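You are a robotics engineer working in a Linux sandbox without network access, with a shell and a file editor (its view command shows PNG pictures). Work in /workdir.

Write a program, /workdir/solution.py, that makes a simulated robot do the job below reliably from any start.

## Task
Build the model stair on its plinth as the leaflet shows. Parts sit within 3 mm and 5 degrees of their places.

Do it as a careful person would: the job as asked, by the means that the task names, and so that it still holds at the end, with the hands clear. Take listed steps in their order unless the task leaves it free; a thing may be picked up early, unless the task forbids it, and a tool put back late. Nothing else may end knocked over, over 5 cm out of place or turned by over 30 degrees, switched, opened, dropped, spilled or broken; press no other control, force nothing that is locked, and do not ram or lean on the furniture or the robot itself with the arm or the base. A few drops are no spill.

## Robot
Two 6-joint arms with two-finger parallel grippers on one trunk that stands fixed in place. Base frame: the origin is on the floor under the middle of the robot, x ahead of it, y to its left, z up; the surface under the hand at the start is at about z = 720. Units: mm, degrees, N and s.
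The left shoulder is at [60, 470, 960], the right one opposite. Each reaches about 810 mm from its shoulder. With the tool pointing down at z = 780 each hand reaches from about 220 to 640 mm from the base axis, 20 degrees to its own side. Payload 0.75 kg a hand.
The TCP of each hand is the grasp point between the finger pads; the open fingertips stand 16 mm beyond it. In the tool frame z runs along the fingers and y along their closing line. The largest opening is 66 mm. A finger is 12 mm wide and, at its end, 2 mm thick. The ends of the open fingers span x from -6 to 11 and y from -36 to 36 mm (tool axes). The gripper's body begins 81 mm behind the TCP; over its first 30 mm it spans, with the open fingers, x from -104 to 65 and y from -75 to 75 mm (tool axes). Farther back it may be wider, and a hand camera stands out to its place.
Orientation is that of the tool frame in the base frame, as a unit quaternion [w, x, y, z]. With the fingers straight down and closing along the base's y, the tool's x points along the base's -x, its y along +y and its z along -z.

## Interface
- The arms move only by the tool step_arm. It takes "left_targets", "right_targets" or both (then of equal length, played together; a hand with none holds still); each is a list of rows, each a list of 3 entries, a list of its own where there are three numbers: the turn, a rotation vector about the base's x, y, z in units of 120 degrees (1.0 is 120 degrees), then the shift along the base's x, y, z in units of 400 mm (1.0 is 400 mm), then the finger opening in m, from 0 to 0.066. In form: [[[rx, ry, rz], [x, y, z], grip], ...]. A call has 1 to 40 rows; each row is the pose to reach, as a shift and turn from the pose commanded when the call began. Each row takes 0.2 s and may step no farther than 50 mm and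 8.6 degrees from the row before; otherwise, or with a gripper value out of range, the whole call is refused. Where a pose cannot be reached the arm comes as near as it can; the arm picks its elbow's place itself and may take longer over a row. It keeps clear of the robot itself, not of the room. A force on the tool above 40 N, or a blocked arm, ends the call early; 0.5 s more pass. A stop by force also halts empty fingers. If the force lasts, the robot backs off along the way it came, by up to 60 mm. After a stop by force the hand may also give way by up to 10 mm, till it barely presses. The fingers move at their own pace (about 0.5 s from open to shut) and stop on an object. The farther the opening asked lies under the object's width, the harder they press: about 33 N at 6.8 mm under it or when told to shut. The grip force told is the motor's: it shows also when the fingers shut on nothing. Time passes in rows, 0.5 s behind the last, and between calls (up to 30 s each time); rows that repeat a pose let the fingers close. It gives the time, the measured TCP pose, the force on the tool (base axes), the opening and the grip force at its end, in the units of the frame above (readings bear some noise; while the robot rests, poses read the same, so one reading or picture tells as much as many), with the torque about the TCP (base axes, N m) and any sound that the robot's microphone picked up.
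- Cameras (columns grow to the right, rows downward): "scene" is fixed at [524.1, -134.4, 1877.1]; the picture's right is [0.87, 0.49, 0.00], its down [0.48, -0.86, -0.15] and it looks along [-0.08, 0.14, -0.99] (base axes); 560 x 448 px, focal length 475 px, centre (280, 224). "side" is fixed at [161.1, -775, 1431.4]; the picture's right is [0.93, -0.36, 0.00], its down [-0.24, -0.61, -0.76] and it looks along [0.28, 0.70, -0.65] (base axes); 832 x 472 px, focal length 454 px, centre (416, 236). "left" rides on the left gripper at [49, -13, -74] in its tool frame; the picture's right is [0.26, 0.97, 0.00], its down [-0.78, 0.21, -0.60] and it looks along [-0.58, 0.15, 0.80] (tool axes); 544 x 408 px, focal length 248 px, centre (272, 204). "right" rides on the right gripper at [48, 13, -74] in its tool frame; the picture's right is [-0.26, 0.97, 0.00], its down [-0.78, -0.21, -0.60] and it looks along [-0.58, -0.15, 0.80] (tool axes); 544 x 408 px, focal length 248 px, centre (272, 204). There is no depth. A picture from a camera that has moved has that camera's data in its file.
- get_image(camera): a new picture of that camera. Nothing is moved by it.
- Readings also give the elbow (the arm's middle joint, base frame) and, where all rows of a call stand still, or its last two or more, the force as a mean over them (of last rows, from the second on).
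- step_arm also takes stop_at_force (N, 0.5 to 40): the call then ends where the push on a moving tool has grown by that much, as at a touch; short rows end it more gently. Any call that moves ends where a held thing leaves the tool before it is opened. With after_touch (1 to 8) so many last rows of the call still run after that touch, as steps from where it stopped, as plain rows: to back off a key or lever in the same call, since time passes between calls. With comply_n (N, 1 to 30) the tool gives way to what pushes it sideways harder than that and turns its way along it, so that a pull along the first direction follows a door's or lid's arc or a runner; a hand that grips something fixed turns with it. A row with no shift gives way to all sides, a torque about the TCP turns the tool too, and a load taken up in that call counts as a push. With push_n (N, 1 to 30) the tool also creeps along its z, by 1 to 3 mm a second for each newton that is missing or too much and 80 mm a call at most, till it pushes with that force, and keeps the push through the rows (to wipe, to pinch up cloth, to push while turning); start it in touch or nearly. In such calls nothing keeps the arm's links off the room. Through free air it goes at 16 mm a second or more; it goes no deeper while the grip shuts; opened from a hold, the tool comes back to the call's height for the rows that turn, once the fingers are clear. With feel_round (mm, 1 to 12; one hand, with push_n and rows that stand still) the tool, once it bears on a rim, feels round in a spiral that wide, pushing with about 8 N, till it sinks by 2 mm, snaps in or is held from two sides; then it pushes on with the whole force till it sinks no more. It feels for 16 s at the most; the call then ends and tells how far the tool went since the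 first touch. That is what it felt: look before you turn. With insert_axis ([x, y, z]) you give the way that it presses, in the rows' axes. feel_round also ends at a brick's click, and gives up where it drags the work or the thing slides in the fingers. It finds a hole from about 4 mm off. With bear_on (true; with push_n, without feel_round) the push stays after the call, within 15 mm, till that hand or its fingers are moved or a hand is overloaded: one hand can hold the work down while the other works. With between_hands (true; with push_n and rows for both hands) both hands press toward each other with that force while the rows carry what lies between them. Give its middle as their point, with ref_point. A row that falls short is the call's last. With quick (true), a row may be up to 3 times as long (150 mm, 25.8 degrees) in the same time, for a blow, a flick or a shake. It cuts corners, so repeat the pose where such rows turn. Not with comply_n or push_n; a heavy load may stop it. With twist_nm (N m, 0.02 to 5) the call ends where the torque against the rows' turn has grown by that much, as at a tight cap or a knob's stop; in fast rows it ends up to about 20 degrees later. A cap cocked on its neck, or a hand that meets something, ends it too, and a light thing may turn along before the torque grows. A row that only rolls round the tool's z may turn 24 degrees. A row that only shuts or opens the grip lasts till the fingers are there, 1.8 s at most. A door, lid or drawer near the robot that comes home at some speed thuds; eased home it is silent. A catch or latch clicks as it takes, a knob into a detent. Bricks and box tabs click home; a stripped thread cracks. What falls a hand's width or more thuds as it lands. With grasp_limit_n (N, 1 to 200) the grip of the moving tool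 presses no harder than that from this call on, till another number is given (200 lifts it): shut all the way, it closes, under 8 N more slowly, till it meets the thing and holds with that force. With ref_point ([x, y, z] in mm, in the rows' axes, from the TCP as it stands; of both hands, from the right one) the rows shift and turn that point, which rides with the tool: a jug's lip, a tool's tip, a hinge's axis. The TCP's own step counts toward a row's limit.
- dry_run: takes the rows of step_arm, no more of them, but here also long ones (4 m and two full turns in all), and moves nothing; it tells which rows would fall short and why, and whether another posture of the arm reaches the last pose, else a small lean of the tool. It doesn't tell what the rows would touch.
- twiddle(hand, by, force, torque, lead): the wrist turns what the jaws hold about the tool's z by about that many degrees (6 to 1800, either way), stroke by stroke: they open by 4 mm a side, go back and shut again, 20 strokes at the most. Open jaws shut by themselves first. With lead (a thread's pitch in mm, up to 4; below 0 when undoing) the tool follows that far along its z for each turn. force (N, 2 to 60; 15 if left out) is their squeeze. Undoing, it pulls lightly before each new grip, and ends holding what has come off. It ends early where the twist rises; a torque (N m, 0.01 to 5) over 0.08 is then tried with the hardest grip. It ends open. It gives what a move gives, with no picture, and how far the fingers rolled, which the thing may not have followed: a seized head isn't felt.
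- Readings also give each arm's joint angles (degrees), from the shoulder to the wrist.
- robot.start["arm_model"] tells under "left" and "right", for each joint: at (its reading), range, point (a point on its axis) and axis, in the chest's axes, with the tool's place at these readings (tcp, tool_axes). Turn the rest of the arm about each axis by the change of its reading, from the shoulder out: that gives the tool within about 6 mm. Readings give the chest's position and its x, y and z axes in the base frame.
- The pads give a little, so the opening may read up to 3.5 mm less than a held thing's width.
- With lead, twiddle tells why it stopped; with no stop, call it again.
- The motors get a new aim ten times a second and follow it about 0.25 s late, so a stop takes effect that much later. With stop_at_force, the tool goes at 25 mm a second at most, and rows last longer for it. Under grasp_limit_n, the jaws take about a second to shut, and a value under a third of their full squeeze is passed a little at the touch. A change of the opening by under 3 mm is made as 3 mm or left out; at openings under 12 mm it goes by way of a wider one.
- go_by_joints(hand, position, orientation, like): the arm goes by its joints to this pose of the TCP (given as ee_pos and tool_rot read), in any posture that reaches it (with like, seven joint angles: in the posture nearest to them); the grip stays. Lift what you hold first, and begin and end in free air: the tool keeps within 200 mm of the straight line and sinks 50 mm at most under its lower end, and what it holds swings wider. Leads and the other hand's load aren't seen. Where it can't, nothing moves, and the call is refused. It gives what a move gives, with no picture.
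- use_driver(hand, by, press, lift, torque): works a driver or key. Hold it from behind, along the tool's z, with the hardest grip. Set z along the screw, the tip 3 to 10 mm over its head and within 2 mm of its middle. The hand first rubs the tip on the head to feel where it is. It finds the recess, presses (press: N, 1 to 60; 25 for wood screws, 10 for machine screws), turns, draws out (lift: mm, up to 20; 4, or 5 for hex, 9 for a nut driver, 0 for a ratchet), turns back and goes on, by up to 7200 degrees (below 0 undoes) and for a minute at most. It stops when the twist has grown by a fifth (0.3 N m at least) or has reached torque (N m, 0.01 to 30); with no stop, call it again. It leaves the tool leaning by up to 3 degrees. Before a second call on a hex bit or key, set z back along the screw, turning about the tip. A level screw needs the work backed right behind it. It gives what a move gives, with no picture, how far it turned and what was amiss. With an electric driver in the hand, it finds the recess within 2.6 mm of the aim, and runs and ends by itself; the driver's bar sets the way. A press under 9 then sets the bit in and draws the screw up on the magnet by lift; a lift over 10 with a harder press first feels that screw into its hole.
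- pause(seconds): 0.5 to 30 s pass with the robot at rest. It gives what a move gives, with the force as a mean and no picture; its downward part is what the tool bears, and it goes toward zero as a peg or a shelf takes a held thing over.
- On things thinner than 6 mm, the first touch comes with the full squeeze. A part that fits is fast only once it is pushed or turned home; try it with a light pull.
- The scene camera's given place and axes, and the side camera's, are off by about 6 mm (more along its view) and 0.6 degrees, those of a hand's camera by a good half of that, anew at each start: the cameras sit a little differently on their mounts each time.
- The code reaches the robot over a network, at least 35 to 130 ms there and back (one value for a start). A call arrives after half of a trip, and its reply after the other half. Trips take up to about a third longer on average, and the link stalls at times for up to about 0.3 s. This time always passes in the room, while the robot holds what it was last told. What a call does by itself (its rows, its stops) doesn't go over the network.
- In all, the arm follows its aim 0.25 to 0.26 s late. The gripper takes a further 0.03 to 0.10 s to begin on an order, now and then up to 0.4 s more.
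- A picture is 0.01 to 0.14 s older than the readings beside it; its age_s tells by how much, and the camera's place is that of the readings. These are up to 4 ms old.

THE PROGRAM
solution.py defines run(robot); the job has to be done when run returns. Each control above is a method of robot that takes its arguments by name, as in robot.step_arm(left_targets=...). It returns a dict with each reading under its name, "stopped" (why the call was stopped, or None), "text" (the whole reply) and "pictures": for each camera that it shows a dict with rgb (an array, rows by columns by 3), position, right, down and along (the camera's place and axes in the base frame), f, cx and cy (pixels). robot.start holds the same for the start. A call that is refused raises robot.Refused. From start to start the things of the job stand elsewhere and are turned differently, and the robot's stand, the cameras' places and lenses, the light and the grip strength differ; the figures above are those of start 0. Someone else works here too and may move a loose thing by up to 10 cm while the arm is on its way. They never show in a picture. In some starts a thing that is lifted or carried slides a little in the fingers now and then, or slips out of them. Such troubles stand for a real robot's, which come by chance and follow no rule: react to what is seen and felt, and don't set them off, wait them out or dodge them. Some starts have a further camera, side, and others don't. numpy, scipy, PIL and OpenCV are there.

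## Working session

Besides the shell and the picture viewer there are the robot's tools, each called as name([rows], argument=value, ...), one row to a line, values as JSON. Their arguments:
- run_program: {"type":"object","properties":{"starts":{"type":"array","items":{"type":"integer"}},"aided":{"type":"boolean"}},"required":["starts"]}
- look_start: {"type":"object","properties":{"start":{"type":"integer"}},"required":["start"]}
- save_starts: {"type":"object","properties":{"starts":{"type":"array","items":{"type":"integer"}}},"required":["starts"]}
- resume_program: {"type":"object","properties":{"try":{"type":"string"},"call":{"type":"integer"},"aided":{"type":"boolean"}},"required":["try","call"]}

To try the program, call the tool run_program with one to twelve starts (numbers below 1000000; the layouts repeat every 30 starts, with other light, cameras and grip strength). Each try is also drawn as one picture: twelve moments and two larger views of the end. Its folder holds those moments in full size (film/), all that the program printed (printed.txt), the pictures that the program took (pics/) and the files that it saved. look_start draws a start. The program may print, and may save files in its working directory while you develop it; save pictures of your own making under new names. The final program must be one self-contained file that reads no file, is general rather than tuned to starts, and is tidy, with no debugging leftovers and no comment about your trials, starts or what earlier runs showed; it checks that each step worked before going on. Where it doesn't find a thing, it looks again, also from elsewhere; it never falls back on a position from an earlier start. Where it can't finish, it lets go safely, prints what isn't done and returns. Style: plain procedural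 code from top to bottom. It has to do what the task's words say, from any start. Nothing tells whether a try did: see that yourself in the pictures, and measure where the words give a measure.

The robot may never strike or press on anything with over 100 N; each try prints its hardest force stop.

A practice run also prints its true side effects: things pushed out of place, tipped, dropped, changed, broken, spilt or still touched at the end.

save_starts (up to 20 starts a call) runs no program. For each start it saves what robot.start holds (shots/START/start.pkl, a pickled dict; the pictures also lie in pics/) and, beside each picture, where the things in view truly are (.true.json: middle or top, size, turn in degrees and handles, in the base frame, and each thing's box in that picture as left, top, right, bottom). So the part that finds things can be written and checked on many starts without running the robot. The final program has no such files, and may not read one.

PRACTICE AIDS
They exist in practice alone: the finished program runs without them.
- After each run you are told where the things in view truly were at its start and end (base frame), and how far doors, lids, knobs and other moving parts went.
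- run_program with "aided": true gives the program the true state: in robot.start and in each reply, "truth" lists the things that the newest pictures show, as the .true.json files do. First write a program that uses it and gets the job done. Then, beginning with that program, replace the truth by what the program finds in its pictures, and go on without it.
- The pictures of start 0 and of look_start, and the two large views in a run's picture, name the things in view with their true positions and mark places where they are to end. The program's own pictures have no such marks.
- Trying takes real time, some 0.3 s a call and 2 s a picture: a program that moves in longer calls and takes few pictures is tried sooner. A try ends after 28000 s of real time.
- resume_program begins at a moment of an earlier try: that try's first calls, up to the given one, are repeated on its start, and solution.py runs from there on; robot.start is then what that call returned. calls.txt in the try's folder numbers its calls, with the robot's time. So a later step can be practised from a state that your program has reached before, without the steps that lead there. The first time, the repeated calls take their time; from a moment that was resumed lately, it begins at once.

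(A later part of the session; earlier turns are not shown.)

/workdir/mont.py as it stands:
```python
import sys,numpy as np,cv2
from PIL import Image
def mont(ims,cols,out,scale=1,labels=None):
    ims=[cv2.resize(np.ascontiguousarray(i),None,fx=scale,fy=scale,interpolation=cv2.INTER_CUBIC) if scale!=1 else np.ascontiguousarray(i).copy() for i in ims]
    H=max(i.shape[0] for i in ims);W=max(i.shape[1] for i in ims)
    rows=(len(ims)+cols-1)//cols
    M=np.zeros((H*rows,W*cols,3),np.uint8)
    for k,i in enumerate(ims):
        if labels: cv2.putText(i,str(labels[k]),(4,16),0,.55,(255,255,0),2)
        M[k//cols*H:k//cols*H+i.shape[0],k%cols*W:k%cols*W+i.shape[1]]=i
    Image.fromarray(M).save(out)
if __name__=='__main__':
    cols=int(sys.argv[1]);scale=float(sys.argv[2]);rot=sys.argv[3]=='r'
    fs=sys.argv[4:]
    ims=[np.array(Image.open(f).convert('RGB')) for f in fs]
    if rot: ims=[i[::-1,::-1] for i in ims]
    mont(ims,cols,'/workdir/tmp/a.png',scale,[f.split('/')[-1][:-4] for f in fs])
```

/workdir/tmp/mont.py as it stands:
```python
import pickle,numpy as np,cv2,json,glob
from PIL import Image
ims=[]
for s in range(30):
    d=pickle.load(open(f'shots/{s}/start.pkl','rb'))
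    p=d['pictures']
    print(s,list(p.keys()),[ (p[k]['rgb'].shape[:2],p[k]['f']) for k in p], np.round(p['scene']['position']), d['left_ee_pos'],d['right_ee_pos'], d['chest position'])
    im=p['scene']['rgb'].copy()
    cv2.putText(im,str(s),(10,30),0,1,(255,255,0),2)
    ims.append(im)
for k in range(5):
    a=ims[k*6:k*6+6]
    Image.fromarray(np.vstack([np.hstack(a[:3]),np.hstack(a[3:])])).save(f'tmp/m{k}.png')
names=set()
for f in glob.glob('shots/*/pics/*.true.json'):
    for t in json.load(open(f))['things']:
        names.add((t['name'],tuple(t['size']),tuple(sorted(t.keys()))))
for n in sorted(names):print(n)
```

```bash
cd /workdir; cat src/b_kit.py; cat src/c_see.py; cat dev.py; cat xlib.py
```

```text
# ---------------------------------------------------------------- the kit
# The bench frame has its origin on the bench top under the middle of the flight; the stair rises toward -y.

GOING, RISE = 44, 30
PITCH = np.degrees(np.arctan2(RISE, GOING))
STEPS = range(4)


def plinth_shape():
    grooves = [(x - 7.15, x + 7.15, -88.1, 88.3, 12, 99) for x in (-42, 42)] + [(-42, 42, 78.7, 85.3, 14, 99)]
    base = blocks([(-72, 72, -157, 138, 0, 21.8)], WALNUT, grooves + [(34.85, 49.15, 101.85, 116.15, 5, 99)])
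    walls = blocks([(-49.3, 49.3, -144.2, -88.1, 21.8, 134.2)], WHITE, [(-34.6, 34.6, -91.1, 0, 0, 999)])
    top = blocks([(-57, 57, -148, -88.5, 134.2, 141.8)], OAK,
                 [(-35, 35, -91.1, 0, 0, 999), (34.85, 49.15, -112.15, -97.85, 0, 999)])
    return shape(base + walls + top)


def string_shape(side):
    fronts, tops = [88 - GOING * k for k in STEPS], [32 + RISE * k for k in STEPS]
    slot = (2.1, 9) if side < 0 else (-9, -2.1)
    board = blocks([(-7.1, 7.1, y - GOING, y, 0, z) for y, z in zip(fronts, tops)], WHITE,
                   [(*slot, y - 9.15, y - 3.05, z - RISE, 999) for y, z in zip(fronts, tops)])
    dowels = [(0, y - 33.2, [(z, 2.4), (z + 4.8, 2.4), (z + 7.2, 1.4)], OAK) for y, z in zip(fronts, tops)]
    return shape(board, dowels, [(0, y - 19.7, z, 3.1) for y, z in zip(fronts, tops) if side > 0])


def tread_shape():
    board = blocks([(-57, 57, -24, 26.1, -4, 4), (-34.3, 34.3, -26.5, -24, -4, 4)], OAK)
    return shape(board, holes=[(-42, -13.3, 4, 2.7), (42, -13.3, 4, 2.7), (42, 0.2, 4, 3.9)])


def post_shape(height, fork):
    return shape(blocks([(-9.9, 9.9, -9.9, 9.9, 0, height), (-6.9, 6.9, -6.9, 6.9, -16, 0)], OAK,
                        [(-4.4, 4.4, -20, 20, height - fork, 999)]))


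def spindle_shape():
    profile = [(-20, 2), (-17, 3), (0, 3), (0, 6), (17, 6), (21, 4.9), (27, 5.4), (35, 6.1), (68, 4.4), (73, 5),
               (76, 4.5), (87, 4.3), (87, 3.1), (100, 2.9), (104, 1.9)]
    return shape([], [(0, 0, profile, WHITE)], step=2)


def rail_shape():
    """The handrail as it lies on the bench, its lower end toward +y."""
    level, slope = spin(EX, PITCH), np.tan(np.radians(PITCH))
    section = [(side * x, z) for side in (1, -1) for x, z in ((7.9, 0), (7.9, 12.5), (4, 17))]
    bar = hull([(x, end * 116.9 - z * slope, z) for x, z in section for end in (1, -1)], OAK)
    lower = hull(carry(frame((0, 116.9, 0)) @ level, corners_of(-4, 4, -1, 9, 1.7, 13.2)), OAK)
    upper = hull(carry(frame((0, -116.9, 0)) @ level, corners_of(-4, 4, -8.5, 1, 6.7, 19.3)), OAK)
    return shape([bar, lower, upper], step=2)


def cap_shape():
    base = hull(corners_of(-14.4, 14.4, -14.4, 14.4, 0, 10.4) + corners_of(-8.7, 8.7, -8.7, 8.7, 15.4, 15.4), OAK)
    ball = [(24.1 + 9.5 * np.sin(a), 9.5 * np.cos(a)) for a in np.radians(np.linspace(-50, 85, 10))]
    return shape([base], [(0, 0, [(15.4, 6.1)] + ball, OAK)], step=1.5)


PLINTH = plinth_shape()
RACKS = [shape(blocks([box], BOARD)) for box in (
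    (-18, 78, -413, -205, 0, 15.6), (-52, 52, 190, 342, 0, 11.8), (-197, -129, 95, 439, 0, 7.8),
    (-128, -92, -374, -214, 0, 23.7), (-183, -67, -451, -407, 0, 21.7))]
BENCH_TOP = shape(blocks([(-400, 430, -700, 700, -200, 0)], BENCH), step=200)
LEAFLET = shape([hull([(x, y, z) for y in (-210, 210) for x, z in ((0, 0), (150, 260), (200, 0))], PAPER)], step=8)
# ---------------------------------------------------------------- matching shapes to pictures

# Brightness and redness (red less blue) of each stuff's upturned face.
TONES = np.array([(125, 3), (215, 0), (125, 90), (72, 42), (130, 50), (35, 12), (35, 0), (200, 0)], float)
REDNESS_WEIGHT = 1.3


def view_of(picture, camera):
    """A picture made ready for matching; camera is its believed frame."""
    rgb = picture['rgb'].astype(np.float32)
    tones = np.dstack([rgb.mean(2), REDNESS_WEIGHT * (rgb[..., 0] - rgb[..., 2])])
    return dict(rgb=picture['rgb'], tones=cv2.GaussianBlur(tones, (0, 0), 0.6), T=camera, f=picture['f'],
                centre=np.array([picture['cx'], picture['cy']]) - 0.5, extent=np.array(rgb.shape[1::-1]))


def project(view, points):
    q = (points - view['T'][:3, 3]) @ view['T'][:3, :3]
    depth = np.maximum(q[..., 2], 1e-3)
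    return q[..., :2] / depth[..., None] * view['f'] + view['centre'], depth


def rays_of(view, pixels):
    flat = (np.asarray(pixels, float) - view['centre']) / view['f']
    return np.concatenate([flat, np.ones(flat.shape[:-1] + (1,))], -1) @ view['T'][:3, :3].T


def outline(form, T, eye):
    """Points and tangents on a body's edges and, as seen from eye, on the outlines of its round pieces."""
    x, y, z, r, slope, stuff = form['rounds'].T
    o = carry(inverse(T), eye)
    cosine = (r + slope * (o[2] - z)) / (np.hypot(o[0] - x, o[1] - y) + 1e-9)
    points, tangents = [form['points']], [form['tangents']]
    inner, side = [np.where(form['rim'], HOLE, -1)], [np.cross(EZ, form['tangents'])]
    for sign in (1, -1):
        angle = np.arctan2(o[1] - y, o[0] - x) + sign * np.arccos(np.clip(cosine, -1, 1))
        c, s, seen = np.cos(angle), np.sin(angle), np.abs(cosine) < 0.97
        points.append(np.c_[x + r * c, y + r * s, z][seen])
        tangents.append(unit(np.c_[slope * c, slope * s, np.ones(len(c))])[seen])
        inner.append(stuff[seen].astype(int))
        side.append(unit(np.c_[-c, -s, slope])[seen])
    R = T[:3, :3].T
    return carry(T, np.vstack(points)), np.vstack(tangents) @ R, np.concatenate(inner), np.vstack(side) @ R


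def sight(view, wanted, others, screens=(), spacing=4.0, limit=1400):
    """The edges of the wanted bodies that the view should show, each with the change of tone expected across it.

    Others may hide them; screens are bodies known only roughly, near which nothing is taken."""
    eye = view['T'][:3, 3]
    parts = [outline(form, T, eye) for form, T in wanted]
    points, tangents, inner, side = (np.concatenate([p[k] for p in parts]) for k in range(4))
    owner = np.concatenate([np.full(len(p[0]), k) for k, p in enumerate(parts)])
    pixels, depth = project(view, points)
    along = project(view, points + 0.5 * tangents)[0] - pixels
    length = np.linalg.norm(along, axis=1) * 2
    keep = (depth > 25) & (pixels > 5).all(1) & (pixels < view['extent'] - 6).all(1) & (length * depth > 0.25 * view['f'])
    keep &= (np.arange(len(points)) * 0.618034) % 1 < length * 2.5 / spacing
    keep = np.flatnonzero(keep)
    bodies = list(wanted) + list(others)
    keep = keep[cast(bodies, eye, points[keep] - eye)[0] > 1 - 0.35 / depth[keep]]
    for offset in ((0, 0), (5, 0), (-5, 0), (0, 5), (0, -5)) if screens else ():
        keep = keep[cast(screens, eye, rays_of(view, pixels[keep] + offset))[0] > depth[keep] + 12]
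    if len(keep) > limit:
        keep = keep[np.linspace(0, len(keep) - 1, limit).astype(int)]
    points, tangents, inner, side, owner, pixels = (a[keep] for a in (points, tangents, inner, side, owner, pixels))
    across = unit(along[keep])[:, ::-1] * [-1, 1]
    inward = np.sign(((project(view, points + 0.3 * side)[0] - pixels) * across).sum(1))
    sides = []
    for sign in (-1, 1):
        reach, stuff, normal = cast(bodies, eye, rays_of(view, pixels + sign * 1.3 * across))
        own = (inner >= 0) & (inward == sign)
        stuff[own], normal[own] = inner[own], EX
        sides.append((stuff, normal, TONES[stuff] * (0.68 + 0.32 * np.maximum(normal[:, 2:], -0.5)), reach))
    (stuff_a, normal_a, tone_a, reach_a), (stuff_b, normal_b, tone_b, reach_b) = sides
    behind = np.where(stuff_a == stuff_b, np.sign(reach_b - reach_a) * (np.abs(reach_b - reach_a) > 0.03 * depth[keep]), 0)
    tone_b = tone_b * 0.8 ** behind[:, None]
    change = (tone_b - tone_a) * [1, REDNESS_WEIGHT]
    level = (tone_a[:, 0] + tone_b[:, 0]) / 2
    sure = (np.linalg.norm(change, axis=1) > 0.3 * level)
    change[~sure & (np.abs(change[:, 1]) < 12)] = (1, 0)
    keep = (stuff_a != stuff_b) | ((normal_a * normal_b).sum(1) < 0.9) | (behind != 0)
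    return dict(view=view, points=points[keep], tangents=tangents[keep], owner=owner[keep], sure=sure[keep],
                change=unit(change[keep]), stuffs=np.c_[stuff_a, stuff_b][keep])


def strength_of(edges, steps, level):
    """How well changes of tone (edge by place by tone) agree with those expected: 0 to 1."""
    agree = (steps * edges['change'][:, None]).sum(2) / (level + 25)
    agree = np.where(edges['sure'][:, None], np.maximum(agree, 0), np.abs(agree) * 0.8)
    return agree ** 2 / (agree ** 2 + 0.12 ** 2), agree


def cross_sections(edges, M, reach):
    """The picture sampled across each edge once moved by M: pixels, directions, offsets, match and contrast."""
    view, points = edges['view'], carry(M, edges['points'])
    pixels = project(view, points)[0]
    along = unit(project(view, points + 0.5 * edges['tangents'] @ M[:3, :3].T)[0] - pixels)
    across = along[:, ::-1] * [-1, 1]
    offsets = np.arange(-reach - 1, reach + 1.01, 0.5)
    tones = 0
    for slide in (-1.3, 0, 1.3):
        at = (pixels[:, None] + offsets[:, None] * across[:, None] + slide * along[:, None]).astype(np.float32)
        tones = tones + cv2.remap(view['tones'], at, None, cv2.INTER_LINEAR, borderMode=cv2.BORDER_REPLICATE) / 3
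    level = cv2.blur(tones[..., 0], (13, 1), borderType=cv2.BORDER_REPLICATE)[:, 2:-2]
    match, contrast = strength_of(edges, tones[:, 4:] - tones[:, :-4], level)
    return pixels, across, offsets[2:-2], match, contrast


def peaks_of(offsets, match, contrast):
    """The local maxima of each cross-section: their exact offsets and their match (0 elsewhere)."""
    before, here, after = contrast[:, :-2], contrast[:, 1:-1], contrast[:, 2:]
    peak = (here > before) & (here >= after)
    shift = np.where(peak, 0.25 * (before - after) / np.minimum(before - 2 * here + after, -1e-9), 0)
    return offsets[1:-1] + shift, np.where(peak, match[:, 1:-1], 0)


def slopes_of(view, points, across, pivot):
    """How far points move along across (pixels) for each mm of shift and each degree of turn about pivot."""
    R = view['T'][:3, :3]
    q = (points - view['T'][:3, 3]) @ R
    q[:, 2] = np.maximum(q[:, 2], 5)
    pull = np.c_[across, -(across * q[:, :2]).sum(1) / q[:, 2]] * (view['f'] / q[:, 2:]) @ R.T
    return np.c_[pull, np.radians(np.cross(points - pivot, pull))]


def settle(sets, pivot, spread, start=None, widths=(3.0, 2.0, 1.3, 0.8), mean=None):
    """The rigid motion of the edges in sets that fits their pictures best.

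    spread is the covariance of that motion's shift and turn about pivot, beforehand, about mean.
    Gives the shift and turn, their covariance, and the match of each edge."""
    x = np.zeros(6) if start is None else np.array(start, float)
    mean = np.zeros(6) if mean is None else mean
    belief = np.linalg.inv(spread)
    sets = [edges for edges in sets if len(edges['points'])]
    total, matches = belief, [np.zeros(0)]
    for width in widths if sets else ():
        M, lines = motion(x, pivot), []
        for edges in sets:
            _, across, offsets, match, contrast = cross_sections(edges, M, np.ceil(2.5 * width + 1))
            slopes = slopes_of(edges['view'], carry(M, edges['points']), across, pivot + x[:3])
            lines.append((slopes, *peaks_of(offsets, match, contrast)))
        slopes, places, match = (np.concatenate([line[k] for line in lines]) for k in range(3))
        step = np.zeros(6)
        for _ in range(4):
            near = match * np.exp(-0.5 * ((places - (slopes @ step)[:, None]) / width) ** 2)
            weight = near.sum(1)
            aim = (near * places).sum(1) / (weight + 1e-9)
            weight = weight / (weight + 0.3) / (2.5 * width) ** 2
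            total = belief + slopes.T @ (slopes * weight[:, None])
            step = np.linalg.solve(total, slopes.T @ (weight * aim) - belief @ (x - mean))
        x = np.r_[x[:3] + step[:3], turn_of(turn(step[3:]) @ turn(x[3:]))]
        matches = [near.max(1)]
    return x, np.linalg.inv(total), matches[0]


def scan(edges, pivot, trials, blur=2.0, limit=350):
    """A rough match for each of the trial shifts and turns of the edges."""
    view = edges['view']
    pick = np.linspace(0, len(edges['points']) - 1, min(limit, len(edges['points']))).astype(int)
    few = {key: edges[key][pick] for key in ('points', 'tangents', 'sure', 'change')}
    soft = cv2.GaussianBlur(view['tones'], (0, 0), blur)
    field = np.dstack([cv2.Sobel(soft, -1, 1, 0), cv2.Sobel(soft, -1, 0, 1)]) * (0.2 * blur)
    field = (field / (soft[..., :1] + 25)).astype(np.float32)
    scores = []
    for chunk in np.array_split(trials, len(trials) // 400 + 1):
        R = turn(chunk[:, 3:]).transpose(0, 2, 1)
        points = (few['points'] - pivot) @ R + (pivot + chunk[:, None, :3])
        pixels = project(view, points)[0]
        along = unit(project(view, points + 0.5 * few['tangents'] @ R)[0] - pixels)
        at = cv2.remap(field, np.clip(pixels, -9, 9999).astype(np.float32), None, cv2.INTER_LINEAR)
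        steps = at[..., 2:] * along[..., :1] - at[..., :2] * along[..., 1:]
        scores.append(strength_of(few, steps.transpose(1, 0, 2), -24)[0].mean(0))
    return np.concatenate(scores)


def seek(sets, pivot, spread, trials, tries=4, blur=2.0):
    """settle from the best few of many trial motions."""
    sets = [edges for edges in sets if len(edges['points'])]
    if not sets:
        return np.zeros(6), spread, np.zeros(0)
    scores = sum(scan(edges, pivot, trials, blur) * len(edges['points']) for edges in sets)
    points, view = sets[0]['points'][::max(1, len(sets[0]['points']) // 12)], sets[0]['view']
    spots = project(view, (points - pivot) @ turn(trials[:, 3:]).transpose(0, 2, 1) + pivot + trials[:, None, :3])[0]
    results = []
    for _ in range(tries):
        best = scores.argmax()
        results.append(settle(sets, pivot, spread, trials[best], (4.0, 3.0, 2.0, 1.3, 0.8)))
        scores[np.linalg.norm(spots - spots[best], axis=2).mean(1) < 3 * blur] = -1
    return max(results, key=lambda r: r[2].sum() - 0.5 * r[0] @ np.linalg.solve(spread, r[0]))


def grid(*spans):
    """Trial motions: every combination of six (half range, step) spans; 0 for one that stays fixed."""
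    axes = [np.arange(-(s[0] // s[1]), s[0] // s[1] + 1) * s[1] if s else [0.0] for s in spans]
    return np.stack(np.meshgrid(*axes, indexing='ij'), -1).reshape(-1, 6)
import sys,pickle,glob,time
sys.path.insert(0,'/workdir')
from mont import mont
for _f in sorted(glob.glob('/workdir/src/*.py')): exec(compile(open(_f).read(),_f,'exec'),globals())
def camT(c): 
    R=Rotation.from_matrix(np.array([c['right'],c['down'],c['along']]).T).as_matrix()
    return frame(c['position'],R)
def overlay(view,sets,scale=2,crop=None,M=None):
    im=cv2.resize(np.ascontiguousarray(view['rgb']),None,fx=scale,fy=scale,interpolation=cv2.INTER_CUBIC)
    for e in sets:
        if not len(e['points']): continue
        e=dict(e,view=view)
        px,across,off,match,con=cross_sections(e,np.eye(4) if M is None else M,3)
        pl,m=peaks_of(off,match,con); g=(m*np.exp(-.5*(pl/.8)**2)).max(1)
        for p,gg in zip(px,g):
            q=(p+.5)*scale-.5
            cv2.circle(im,(int(q[0]*16),int(q[1]*16)),14,(0,255,0) if gg>.3 else (255,0,255),-1,cv2.LINE_AA,4)
    if crop: im=im[int(crop[1]*scale):int(crop[3]*scale),int(crop[0]*scale):int(crop[2]*scale)]
    return im
np.set_printoptions(precision=2,suppress=True,linewidth=170)
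import numpy as np, pickle, time
from scipy.spatial.transform import Rotation as Rot
DOWN=np.array([[-1.,0,0],[0,1,0],[0,0,-1]])
CAMP={'left':np.array([49.,-13,-74]),'right':np.array([48.,13,-74])}
def qR(q): return Rot.from_quat([q[1],q[2],q[3],q[0]]).as_matrix()
def rv(v): return Rot.from_rotvec(np.radians(v)).as_matrix()
def lg(R): return np.degrees(Rot.from_matrix(R).as_rotvec())
class X:
    def __init__(s,robot):
        s.r=robot; s.last=robot.start; s.cmd={}; s.grip={}; s.log=[]
        for h in ('left','right'):
            s.cmd[h]=s.pose(h); s.grip[h]=66.
    def pose(s,h): return np.array(s.last[h+'_ee_pos'],float), qR(s.last[h+'_tool_rot'])
    def move(s,h,p=None,R=None,g=None,step=40,astep=7,hold=0,**kw):
        p0,R0=s.cmd[h]
        p=p0 if p is None else np.array(p,float); R=R0 if R is None else R
        if g is not None: s.grip[h]=g
        d=p-p0; w=lg(R@R0.T)
        n=int(max(1,np.ceil(np.linalg.norm(d)/step),np.ceil(np.linalg.norm(w)/astep)))
        rows=[[list(w*k/n/120),list(d*k/n/400),s.grip[h]/1000] for k in list(range(1,n+1))+[n]*hold]
        s.last=s.r.step_arm(**{h+'_targets':rows},**kw)
        s.cmd[h]=(p,R)
        q,Q=s.pose(h)
        print(h,'t',s.last['clock'],'cmd',p.round(1),'err',(q-p).round(1),lg(Q@R.T).round(1),'F',s.last[h+'_ft_force'],'w',s.last[h+'_width'],s.last['stopped'])
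        return s.last
    def pic(s,cam,name=None):
        o=s.r.get_image(camera=cam)
        s.log.append((name,cam,o)); 
        return o
    def save(s,f='log.pkl'): pickle.dump(s.log,open(f,'wb'))
CAMR={'left':np.array([[0.26,0.97,0],[-0.78,0.21,-0.6],[-0.58,0.15,0.8]]).T,'right':np.array([[-0.26,0.97,0],[-0.78,-0.21,-0.6],[-0.58,-0.15,0.8]]).T}
def view(h,target,R,dist):
    return np.array(target,float)-R@CAMR[h][:,2]*dist-R@CAMP[h]
SH={'left':np.array([60.,470,960]),'right':np.array([60.,-470,960])}
SG={'left':-1,'right':1}
def Ry(a): return rv([0,a,0])
def Rz(a): return rv([0,0,a])
def Rx(a): return rv([a,0,0])
def fk(h,q):
    s=SG[h]; R1=Rz(s*q[0]); R2=R1@Ry(q[1]); e=SH[h]+R2@[60,0,300]; R3=R2@Ry(q[3]); w=e+R3@[0,0,300]
    R=R3@Rz(s*q[4])@Ry(q[5])@Rz(s*q[6]); return w+R[:,2]*199.7,R
def ik(h,p,R):
    s=SG[h]; w=np.array(p)-R[:,2]*199.7-SH[h]; a=np.degrees(np.arctan2(w[1],w[0])); r=np.hypot(w[0],w[1]); d=np.linalg.norm(w)
    L=np.hypot(60,300); c=(d*d-L*L-300**2)/(2*L*300); b=np.arccos(np.clip(c,-1,1))
    up=np.degrees(np.arctan2(r,w[2])-np.arctan2(300*np.sin(b),L+300*np.cos(b)))
    q2=up-11.31; q4=np.degrees(b)+11.31
    M=(Rz(a)@Ry(q2+q4)).T@R
    q6=np.degrees(np.arccos(np.clip(M[2,2],-1,1))); q5=np.degrees(np.arctan2(M[1,2],M[0,2])); q7=np.degrees(np.arctan2(M[2,1],-M[2,0]))
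    return np.array([s*a,q2,0,q4,s*q5,q6,s*q7]),d
def _move(s,h,p=None,R=None,g=None,step=40,astep=7,hold=0,**kw):
    p0,R0=s.cmd[h]
    p=p0 if p is None else np.array(p,float); R=R0 if R is None else R
    if g is not None: s.grip[h]=g
    d=p-p0; w=lg(R@R0.T)
    n=int(max(1,np.ceil(np.linalg.norm(d)/step),np.ceil(np.linalg.norm(w)/astep)))
    rows=[[list(w*k/n/120),list(d*k/n/400),s.grip[h]/1000] for k in list(range(1,n+1))+[n]*hold]
    s.last=s.r.step_arm(**{h+'_targets':rows},**kw)
    s.cmd[h]=(p,R)
    q,Q=s.pose(h)
    print(h,'t',s.last['clock'],'cmd',p.round(1),'err',(q-p).round(1),lg(Q@R.T).round(1),'F',s.last[h+'_ft_force'],'w',s.last[h+'_width'],s.last['stopped'],file=s.f,flush=True)
    return s.last
def _pic(s,cam,name=None):
    o=s.r.get_image(camera=cam); o['reading']=s.last; o['cmd']=dict(s.cmd)
    s.log.append((name,cam,o)); return o
X.move=_move; X.pic=_pic; X.f=open('x.txt','w')
```

View /workdir/start0/pics/000_side.png

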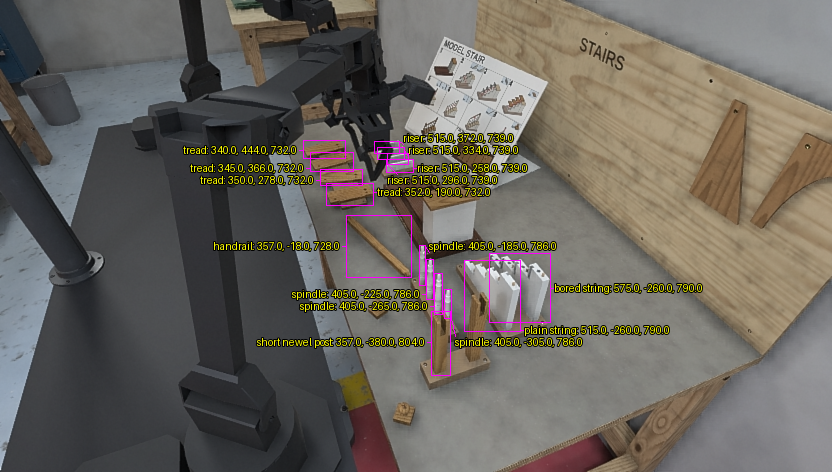

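View /workdir/start0/pics/000_scene.png

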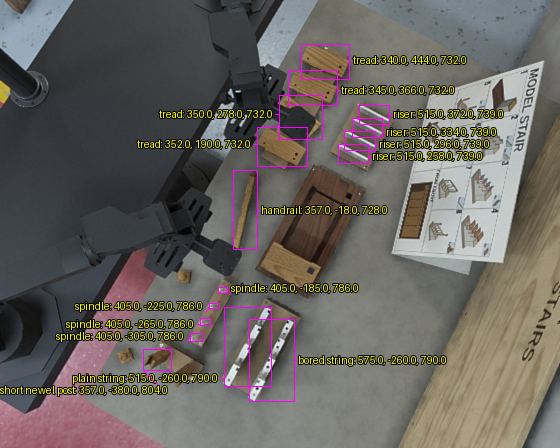

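```bash
cd /workdir; ls shots shots/0 shots/0/pics pics tmp; python3 -c "
import json
for t in json.load(open('shots/0/pics/000_scene.true.json')): print(t)
" | cut -c1-260
```

```text
pics:

shots:
0
1
10
11
12
13
14
15
16
17
18
19
2
20
21
22
23
24
25
26
27
28
29
3
4
5
6
7
8
9

shots/0:
pics
start.pkl

shots/0/pics:
000_left.json
000_left.png
000_left.true.json
000_right.json
000_right.png
000_right.true.json
000_scene.json
000_scene.png
000_scene.true.json
000_side.json
000_side.png
000_side.true.json

tmp:
a.png
b.png
ba1.pkl
ba2.pkl
ba3.pkl
ba3.py
bp.py
cal19.pkl
cal29.pkl
cams5.pkl
fg.py
fg0.pkl
fg2.pkl
fg2.py
fine.pkl
fine.py
leaf.py
m0.png
m1.png
m2.png
m3.png
m4.png
mont.py
mont2.py
o1
o2
pl.py
pl2.py
steps.pkl
t.py
t2.py
t3.py
top.py
tr.py
tri.py
time_s
things
```

```bash
cd /workdir; python3 -c "
import pickle
s=pickle.load(open('shots/0/start.pkl','rb'))
print(s.keys())
for j in s['arm_model']['left']['joints'] if 'joints' in s['arm_model']['left'] else s['arm_model']['left'].items(): print(j)
print({k:(v if k!='rgb' else v.shape) for k,v in s['pictures']['left'].items()})
import json
for t in json.load(open('shots/0/pics/000_scene.true.json'))['things'][:30:3]: print(t)
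" | cut -c1-300; cat tmp/fg2.py | head -60
```

```text
dict_keys(['stopped', 'text', 'clock', 'left_ee_pos', 'left_tool_rot', 'left_ft_force', 'left_torque', 'left_width', 'left_finger_force', 'left_joint angles', 'left_elbow', 'right_ee_pos', 'right_tool_rot', 'right_ft_force', 'right_torque', 'right_width', 'right_finger_force', 'right_joint angles', 
('at', [51.44, 14.16, 0.0, 83.91, 0.0, 82.93, 51.24])
('range', [[-175.0, 175.0], [-104.0, 70.0], [0.0, 0.0], [2.0, 178.0], [-175.0, 175.0], [-105.0, 126.0], [-175.0, 175.0]])
('point', [[60.0, 470.0, -48.0], [60.0, 470.0, 0.0], [60.0, 470.0, 0.0], [141.7, 367.5, 276.3], [265.2, 212.6, 248.2], [326.9, 135.2, 234.2], [325.8, 136.6, 129.5]])
('axis', [[0.0, 0.0, -1.0], [0.7819, 0.6233, 0.0], [0.0, 0.0, 0.0], [0.7819, 0.6233, 0.0], [-0.6172, 0.7742, 0.1404], [0.7819, 0.6233, 0.0], [0.0109, -0.0137, 0.9998]])
('slides', [False, False, False, False, False, False, False])
('tcp', [324.8, 137.9, 34.5])
('tool_axes', [[-0.9999, 0.0026, 0.0101], [0.0027, 0.9999, 0.0136], [-0.0101, 0.0137, -0.9999]])
{'position': array([ 277.3,  124.3, 1068.1]), 'right': array([-0.2518,  0.9676,  0.0166]), 'down': array([0.7823, 0.1935, 0.5921]), 'along': array([ 0.5697,  0.162 , -0.8057]), 'f': 248.2, 'cx': 272.0, 'cy': 204.0, 'age_s': 0.035, 'rgb': (408, 544, 3)}
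{'name': 'plain string', 'centre': [515.0, -260.0, 790.0], 'size': [176.0, 14.0, 129.0], 'yaw': -90.0, 'tilt': 0, 'foot_top_z': [726.0, 855.0], 'box': [224, 307, 271, 386]}
{'name': 'tread', 'centre': [340.0, 444.0, 732.0], 'size': [53.0, 114.0, 8.0], 'yaw': -86.0, 'tilt': 0, 'foot_top_z': [728.0, 736.0], 'box': [301, 44, 349, 79]}
{'name': 'tread', 'centre': [345.0, 366.0, 732.0], 'size': [53.0, 114.0, 8.0], 'yaw': -84.0, 'tilt': 0, 'foot_top_z': [728.0, 736.0], 'box': [288, 70, 337, 105]}
{'name': 'tread', 'centre': [350.0, 278.0, 732.0], 'size': [53.0, 114.0, 8.0], 'yaw': -103.0, 'tilt': 0, 'foot_top_z': [728.0, 736.0], 'box': [279, 95, 322, 139]}
{'name': 'tread', 'centre': [352.0, 190.0, 732.0], 'size': [53.0, 114.0, 8.0], 'yaw': -90.0, 'tilt': 0, 'foot_top_z': [728.0, 736.0], 'box': [257, 127, 307, 166]}
{'name': 'short newel post', 'centre': [357.0, -380.0, 804.0], 'size': [20.0, 20.0, 156.0], 'yaw': -90.0, 'tilt': 0, 'foot_top_z': [726.0, 882.0], 'box': [143, 349, 171, 370]}
import sys;sys.path.insert(0,'/workdir');sys.path.insert(0,'/workdir/tmp')
from fg import *
from scipy.optimize import least_squares
views=pickle.load(open('tmp/fg0.pkl','rb'))
views=[V for i,V in enumerate(views) if i not in (21,22,23,24)]
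F1=dict(xa=-1.5,xb=8.5,v0=.8,z1=-31,xa1=-16,xb1=23,vi1=9,vo1=22,zk=-39,xk=31,vok=25,zk2=-48,xk2=32,z2=-57,xb2=24,vi2=13,vo2=28,zo=-47,xa3=-17,xb3=20,vo3=28)
def pcs(g):
    vi=lambda z: g['vi1']*(16-z)/(16-g['z1']); xa=lambda z: g['xa']+(g['xa1']-g['xa'])*(16-z)/(16-g['z1'])
    def st(z,x0,x1,v0,v1): return [(x,v,z) for x in (x0,x1) for v in (v0,v1)]
    a=st(16,g['xa'],g['xb'],0,g['v0']);b=st(g['z1'],g['xa1'],g['xb1'],g['vi1'],g['vo1'])
    c=st(g['zk'],xa(g['zk']),g['xk'],vi(g['zk']),g['vok']);d=st(g['zk2'],xa(g['zk2']),g['xk2'],vi(g['zk2']),g['vo2']);e=st(g['z2'],xa(g['z2']+3),g['xb2'],g['vi2'],g['vo2'])
    f=st(g['z2'],g['xa3'],g['xb3'],g['vi2'],g['vo3'])+st(-81,g['xa3'],g['xb3'],g['vi2'],g['vo3'])
    return [np.array(p) for p in (a+b,b+c+d+e,f)]
def sd(v,T,P,w,pts,own):
    best=np.full(len(pts),1e3);v=dict(v,T=T)
    for s in (1,-1):
        for p in P[:2 if own else 3]:
            px=project(v,p*[1,s,1]+[0,s*w/2,0])[0];H=px[cv2.convexHull(px.astype(np.float32),returnPoints=False)[:,0]]
            e=unit(np.roll(H,-1,0)-H);n=np.c_[e[:,1],-e[:,0]]
            best=np.minimum(best,(pts@n.T-(H*n).sum(1)).max(1))
    return best
for V in views:
    v=V['view'];gray=cv2.GaussianBlur(v['rgb'].astype(np.float32).max(2),(0,0),.7)
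    lo=cv2.erode(gray,np.ones((5,5)));hi=cv2.dilate(gray,np.ones((5,5)))
    gx,gy=cv2.Sobel(gray,-1,1,0)/8,cv2.Sobel(gray,-1,0,1)/8;gm=np.hypot(gx,gy)+1e-6;d=((lo+hi)/2-gray)/gm
    ys,xs=np.nonzero((lo<62)&(hi>lo+55)&(np.abs(d)<.5)&~V['mask'])
    pts=np.c_[xs+(d*gx/gm)[ys,xs],ys+(d*gy/gm)[ys,xs]]
    r=sd(v,v['T'],pcs(F1),V['w'],pts,V['own']);k=np.abs(r)<(40 if V['own'] else 5)
    if not V['own']: k&=pts[:,1]<project(v,np.array([0,0,-62.]))[0][1]
    V['pts']=pts[k][::2 if V['own'] else 1]
grp=[i//4 for i in range(16)]+list(range(4,4+len(views)-16));names=list(F1)
Tg={g:views[grp.index(g)]['view']['T'] for g in set(grp)}
for g in range(4): Tg[g]=motion(np.mean([gap(V['view']['T'],Tg[g]) for V,k in zip(views,grp) if k==g],0),Tg[g][:3,3])@Tg[g]
def res(x,sc):
    g=dict(zip(names,x));P=pcs(g);r=[]
    for V,k in zip(views,grp):
        p=x[len(names)+6*k:][:6];T=motion(p,Tg[k][:3,3] if V['own'] else np.array([0,0,-30.]))@Tg[k];V['Tf']=T
        e=sd(V['view'],T,P,V['w'],V['pts'],V['own'])/sc;r.append(e/np.sqrt(1+e*e)*sc)
    pr=[(x[:len(names)]-list(F1.values()))/5*sc,[(g['xa']+g['xb']-6.8)*3]]+[x[len(names)+6*k:][:6]/([3,3,3,.4,.4,.4] if k<4 else [20]*6)*sc*3 for k in range(len(Tg))]
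    return np.concatenate(r+pr)
x=np.r_[list(F1.values()),np.zeros(6*len(Tg))]
for sc in (10,4,2,1):
    for it in range(5):
        r=res(x,sc);Jm=np.array([(res(x+.02*e,sc)-r)/.02 for e in np.eye(len(x))]).T
        x=x-np.linalg.solve(Jm.T@Jm+.3*np.eye(len(x)),Jm.T@r)*.8
    print(sc,np.mean(np.abs(r)<.7*min(sc,1)))
res(x,1);g=dict(zip(names,x.round(1)));print({k:float(v) for k,v in g.items()});print(x[len(names):].reshape(-1,6))
for k in range(4): print(views[4*k]['Tf'])
pickle.dump((g,views),open('tmp/fg2.pkl','wb'))
def bod(V): return [(shape([hull(p*[1,s,1],BLACK) for p in pcs(g)],step=1.5),frame((0,s*V['w']/2,0))) for s in (1,-1)]
for V in views: V['view']['T']=V['Tf']
mont([wire(views[i]['view'],bod(views[i]),1.2) for i in (0,3,6)]+[wire(views[i]['view'],bod(views[i]),2.4)[200:690,340:990] for i in (16,18,19)],3,'tmp/a.png')
```

```bash
cd /workdir; python3 -c "
import json,glob,collections
d=collections.defaultdict(set)
for f in glob.glob('shots/*/pics/*.true.json'):
    for t in json.load(open(f))['things']: d[t['name']].add((tuple(t.get('size',())),tuple(t.get('foot_top_z',()))))
for k,v in d.items(): print(k,sorted(v)[:4])
import pickle
g,views=pickle.load(open('tmp/fg2.pkl','rb'));print({k:float(v) for k,v in g.items()})
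" | cut -c1-400
python3 - <<'E'
import sys;sys.path.insert(0,'/workdir')
from mont import mont
import pickle
L=pickle.load(open('/workdir/runs/008_start0/log.pkl','rb'))
mont([L[i][2]['pictures'][L[i][1]]['rgb'] for i in (21,24,26,28,31,33)],3,'/workdir/tmp/a.png')
E
```

```text
plain string [((176.0, 14.0, 129.0), (726.0, 855.0))]
bored string [((176.0, 14.0, 129.0), (726.0, 855.0))]
riser [((6.0, 79.0, 30.0), (724.0, 754.0))]
tread [((53.0, 114.0, 8.0), (728.0, 736.0))]
spindle [((12.0, 12.0, 124.0), (724.0, 848.0))]
handrail [((260.0, 16.0, 17.0), (720.0, 737.0))]
short newel post [((20.0, 20.0, 156.0), (726.0, 882.0))]
{'xa': -0.2, 'xb': 9.9, 'v0': 1.9, 'z1': -33.3, 'xa1': -18.1, 'xb1': 19.5, 'vi1': 5.1, 'vo1': 24.1, 'zk': -50.4, 'xk': 32.1, 'vok': 21.3, 'zk2': -52.3, 'xk2': 27.8, 'z2': -56.9, 'xb2': 25.7, 'vi2': 8.5, 'vo2': 29.5, 'zo': -47.0, 'xa3': -19.2, 'xb3': 21.7, 'vo3': 27.5}
```

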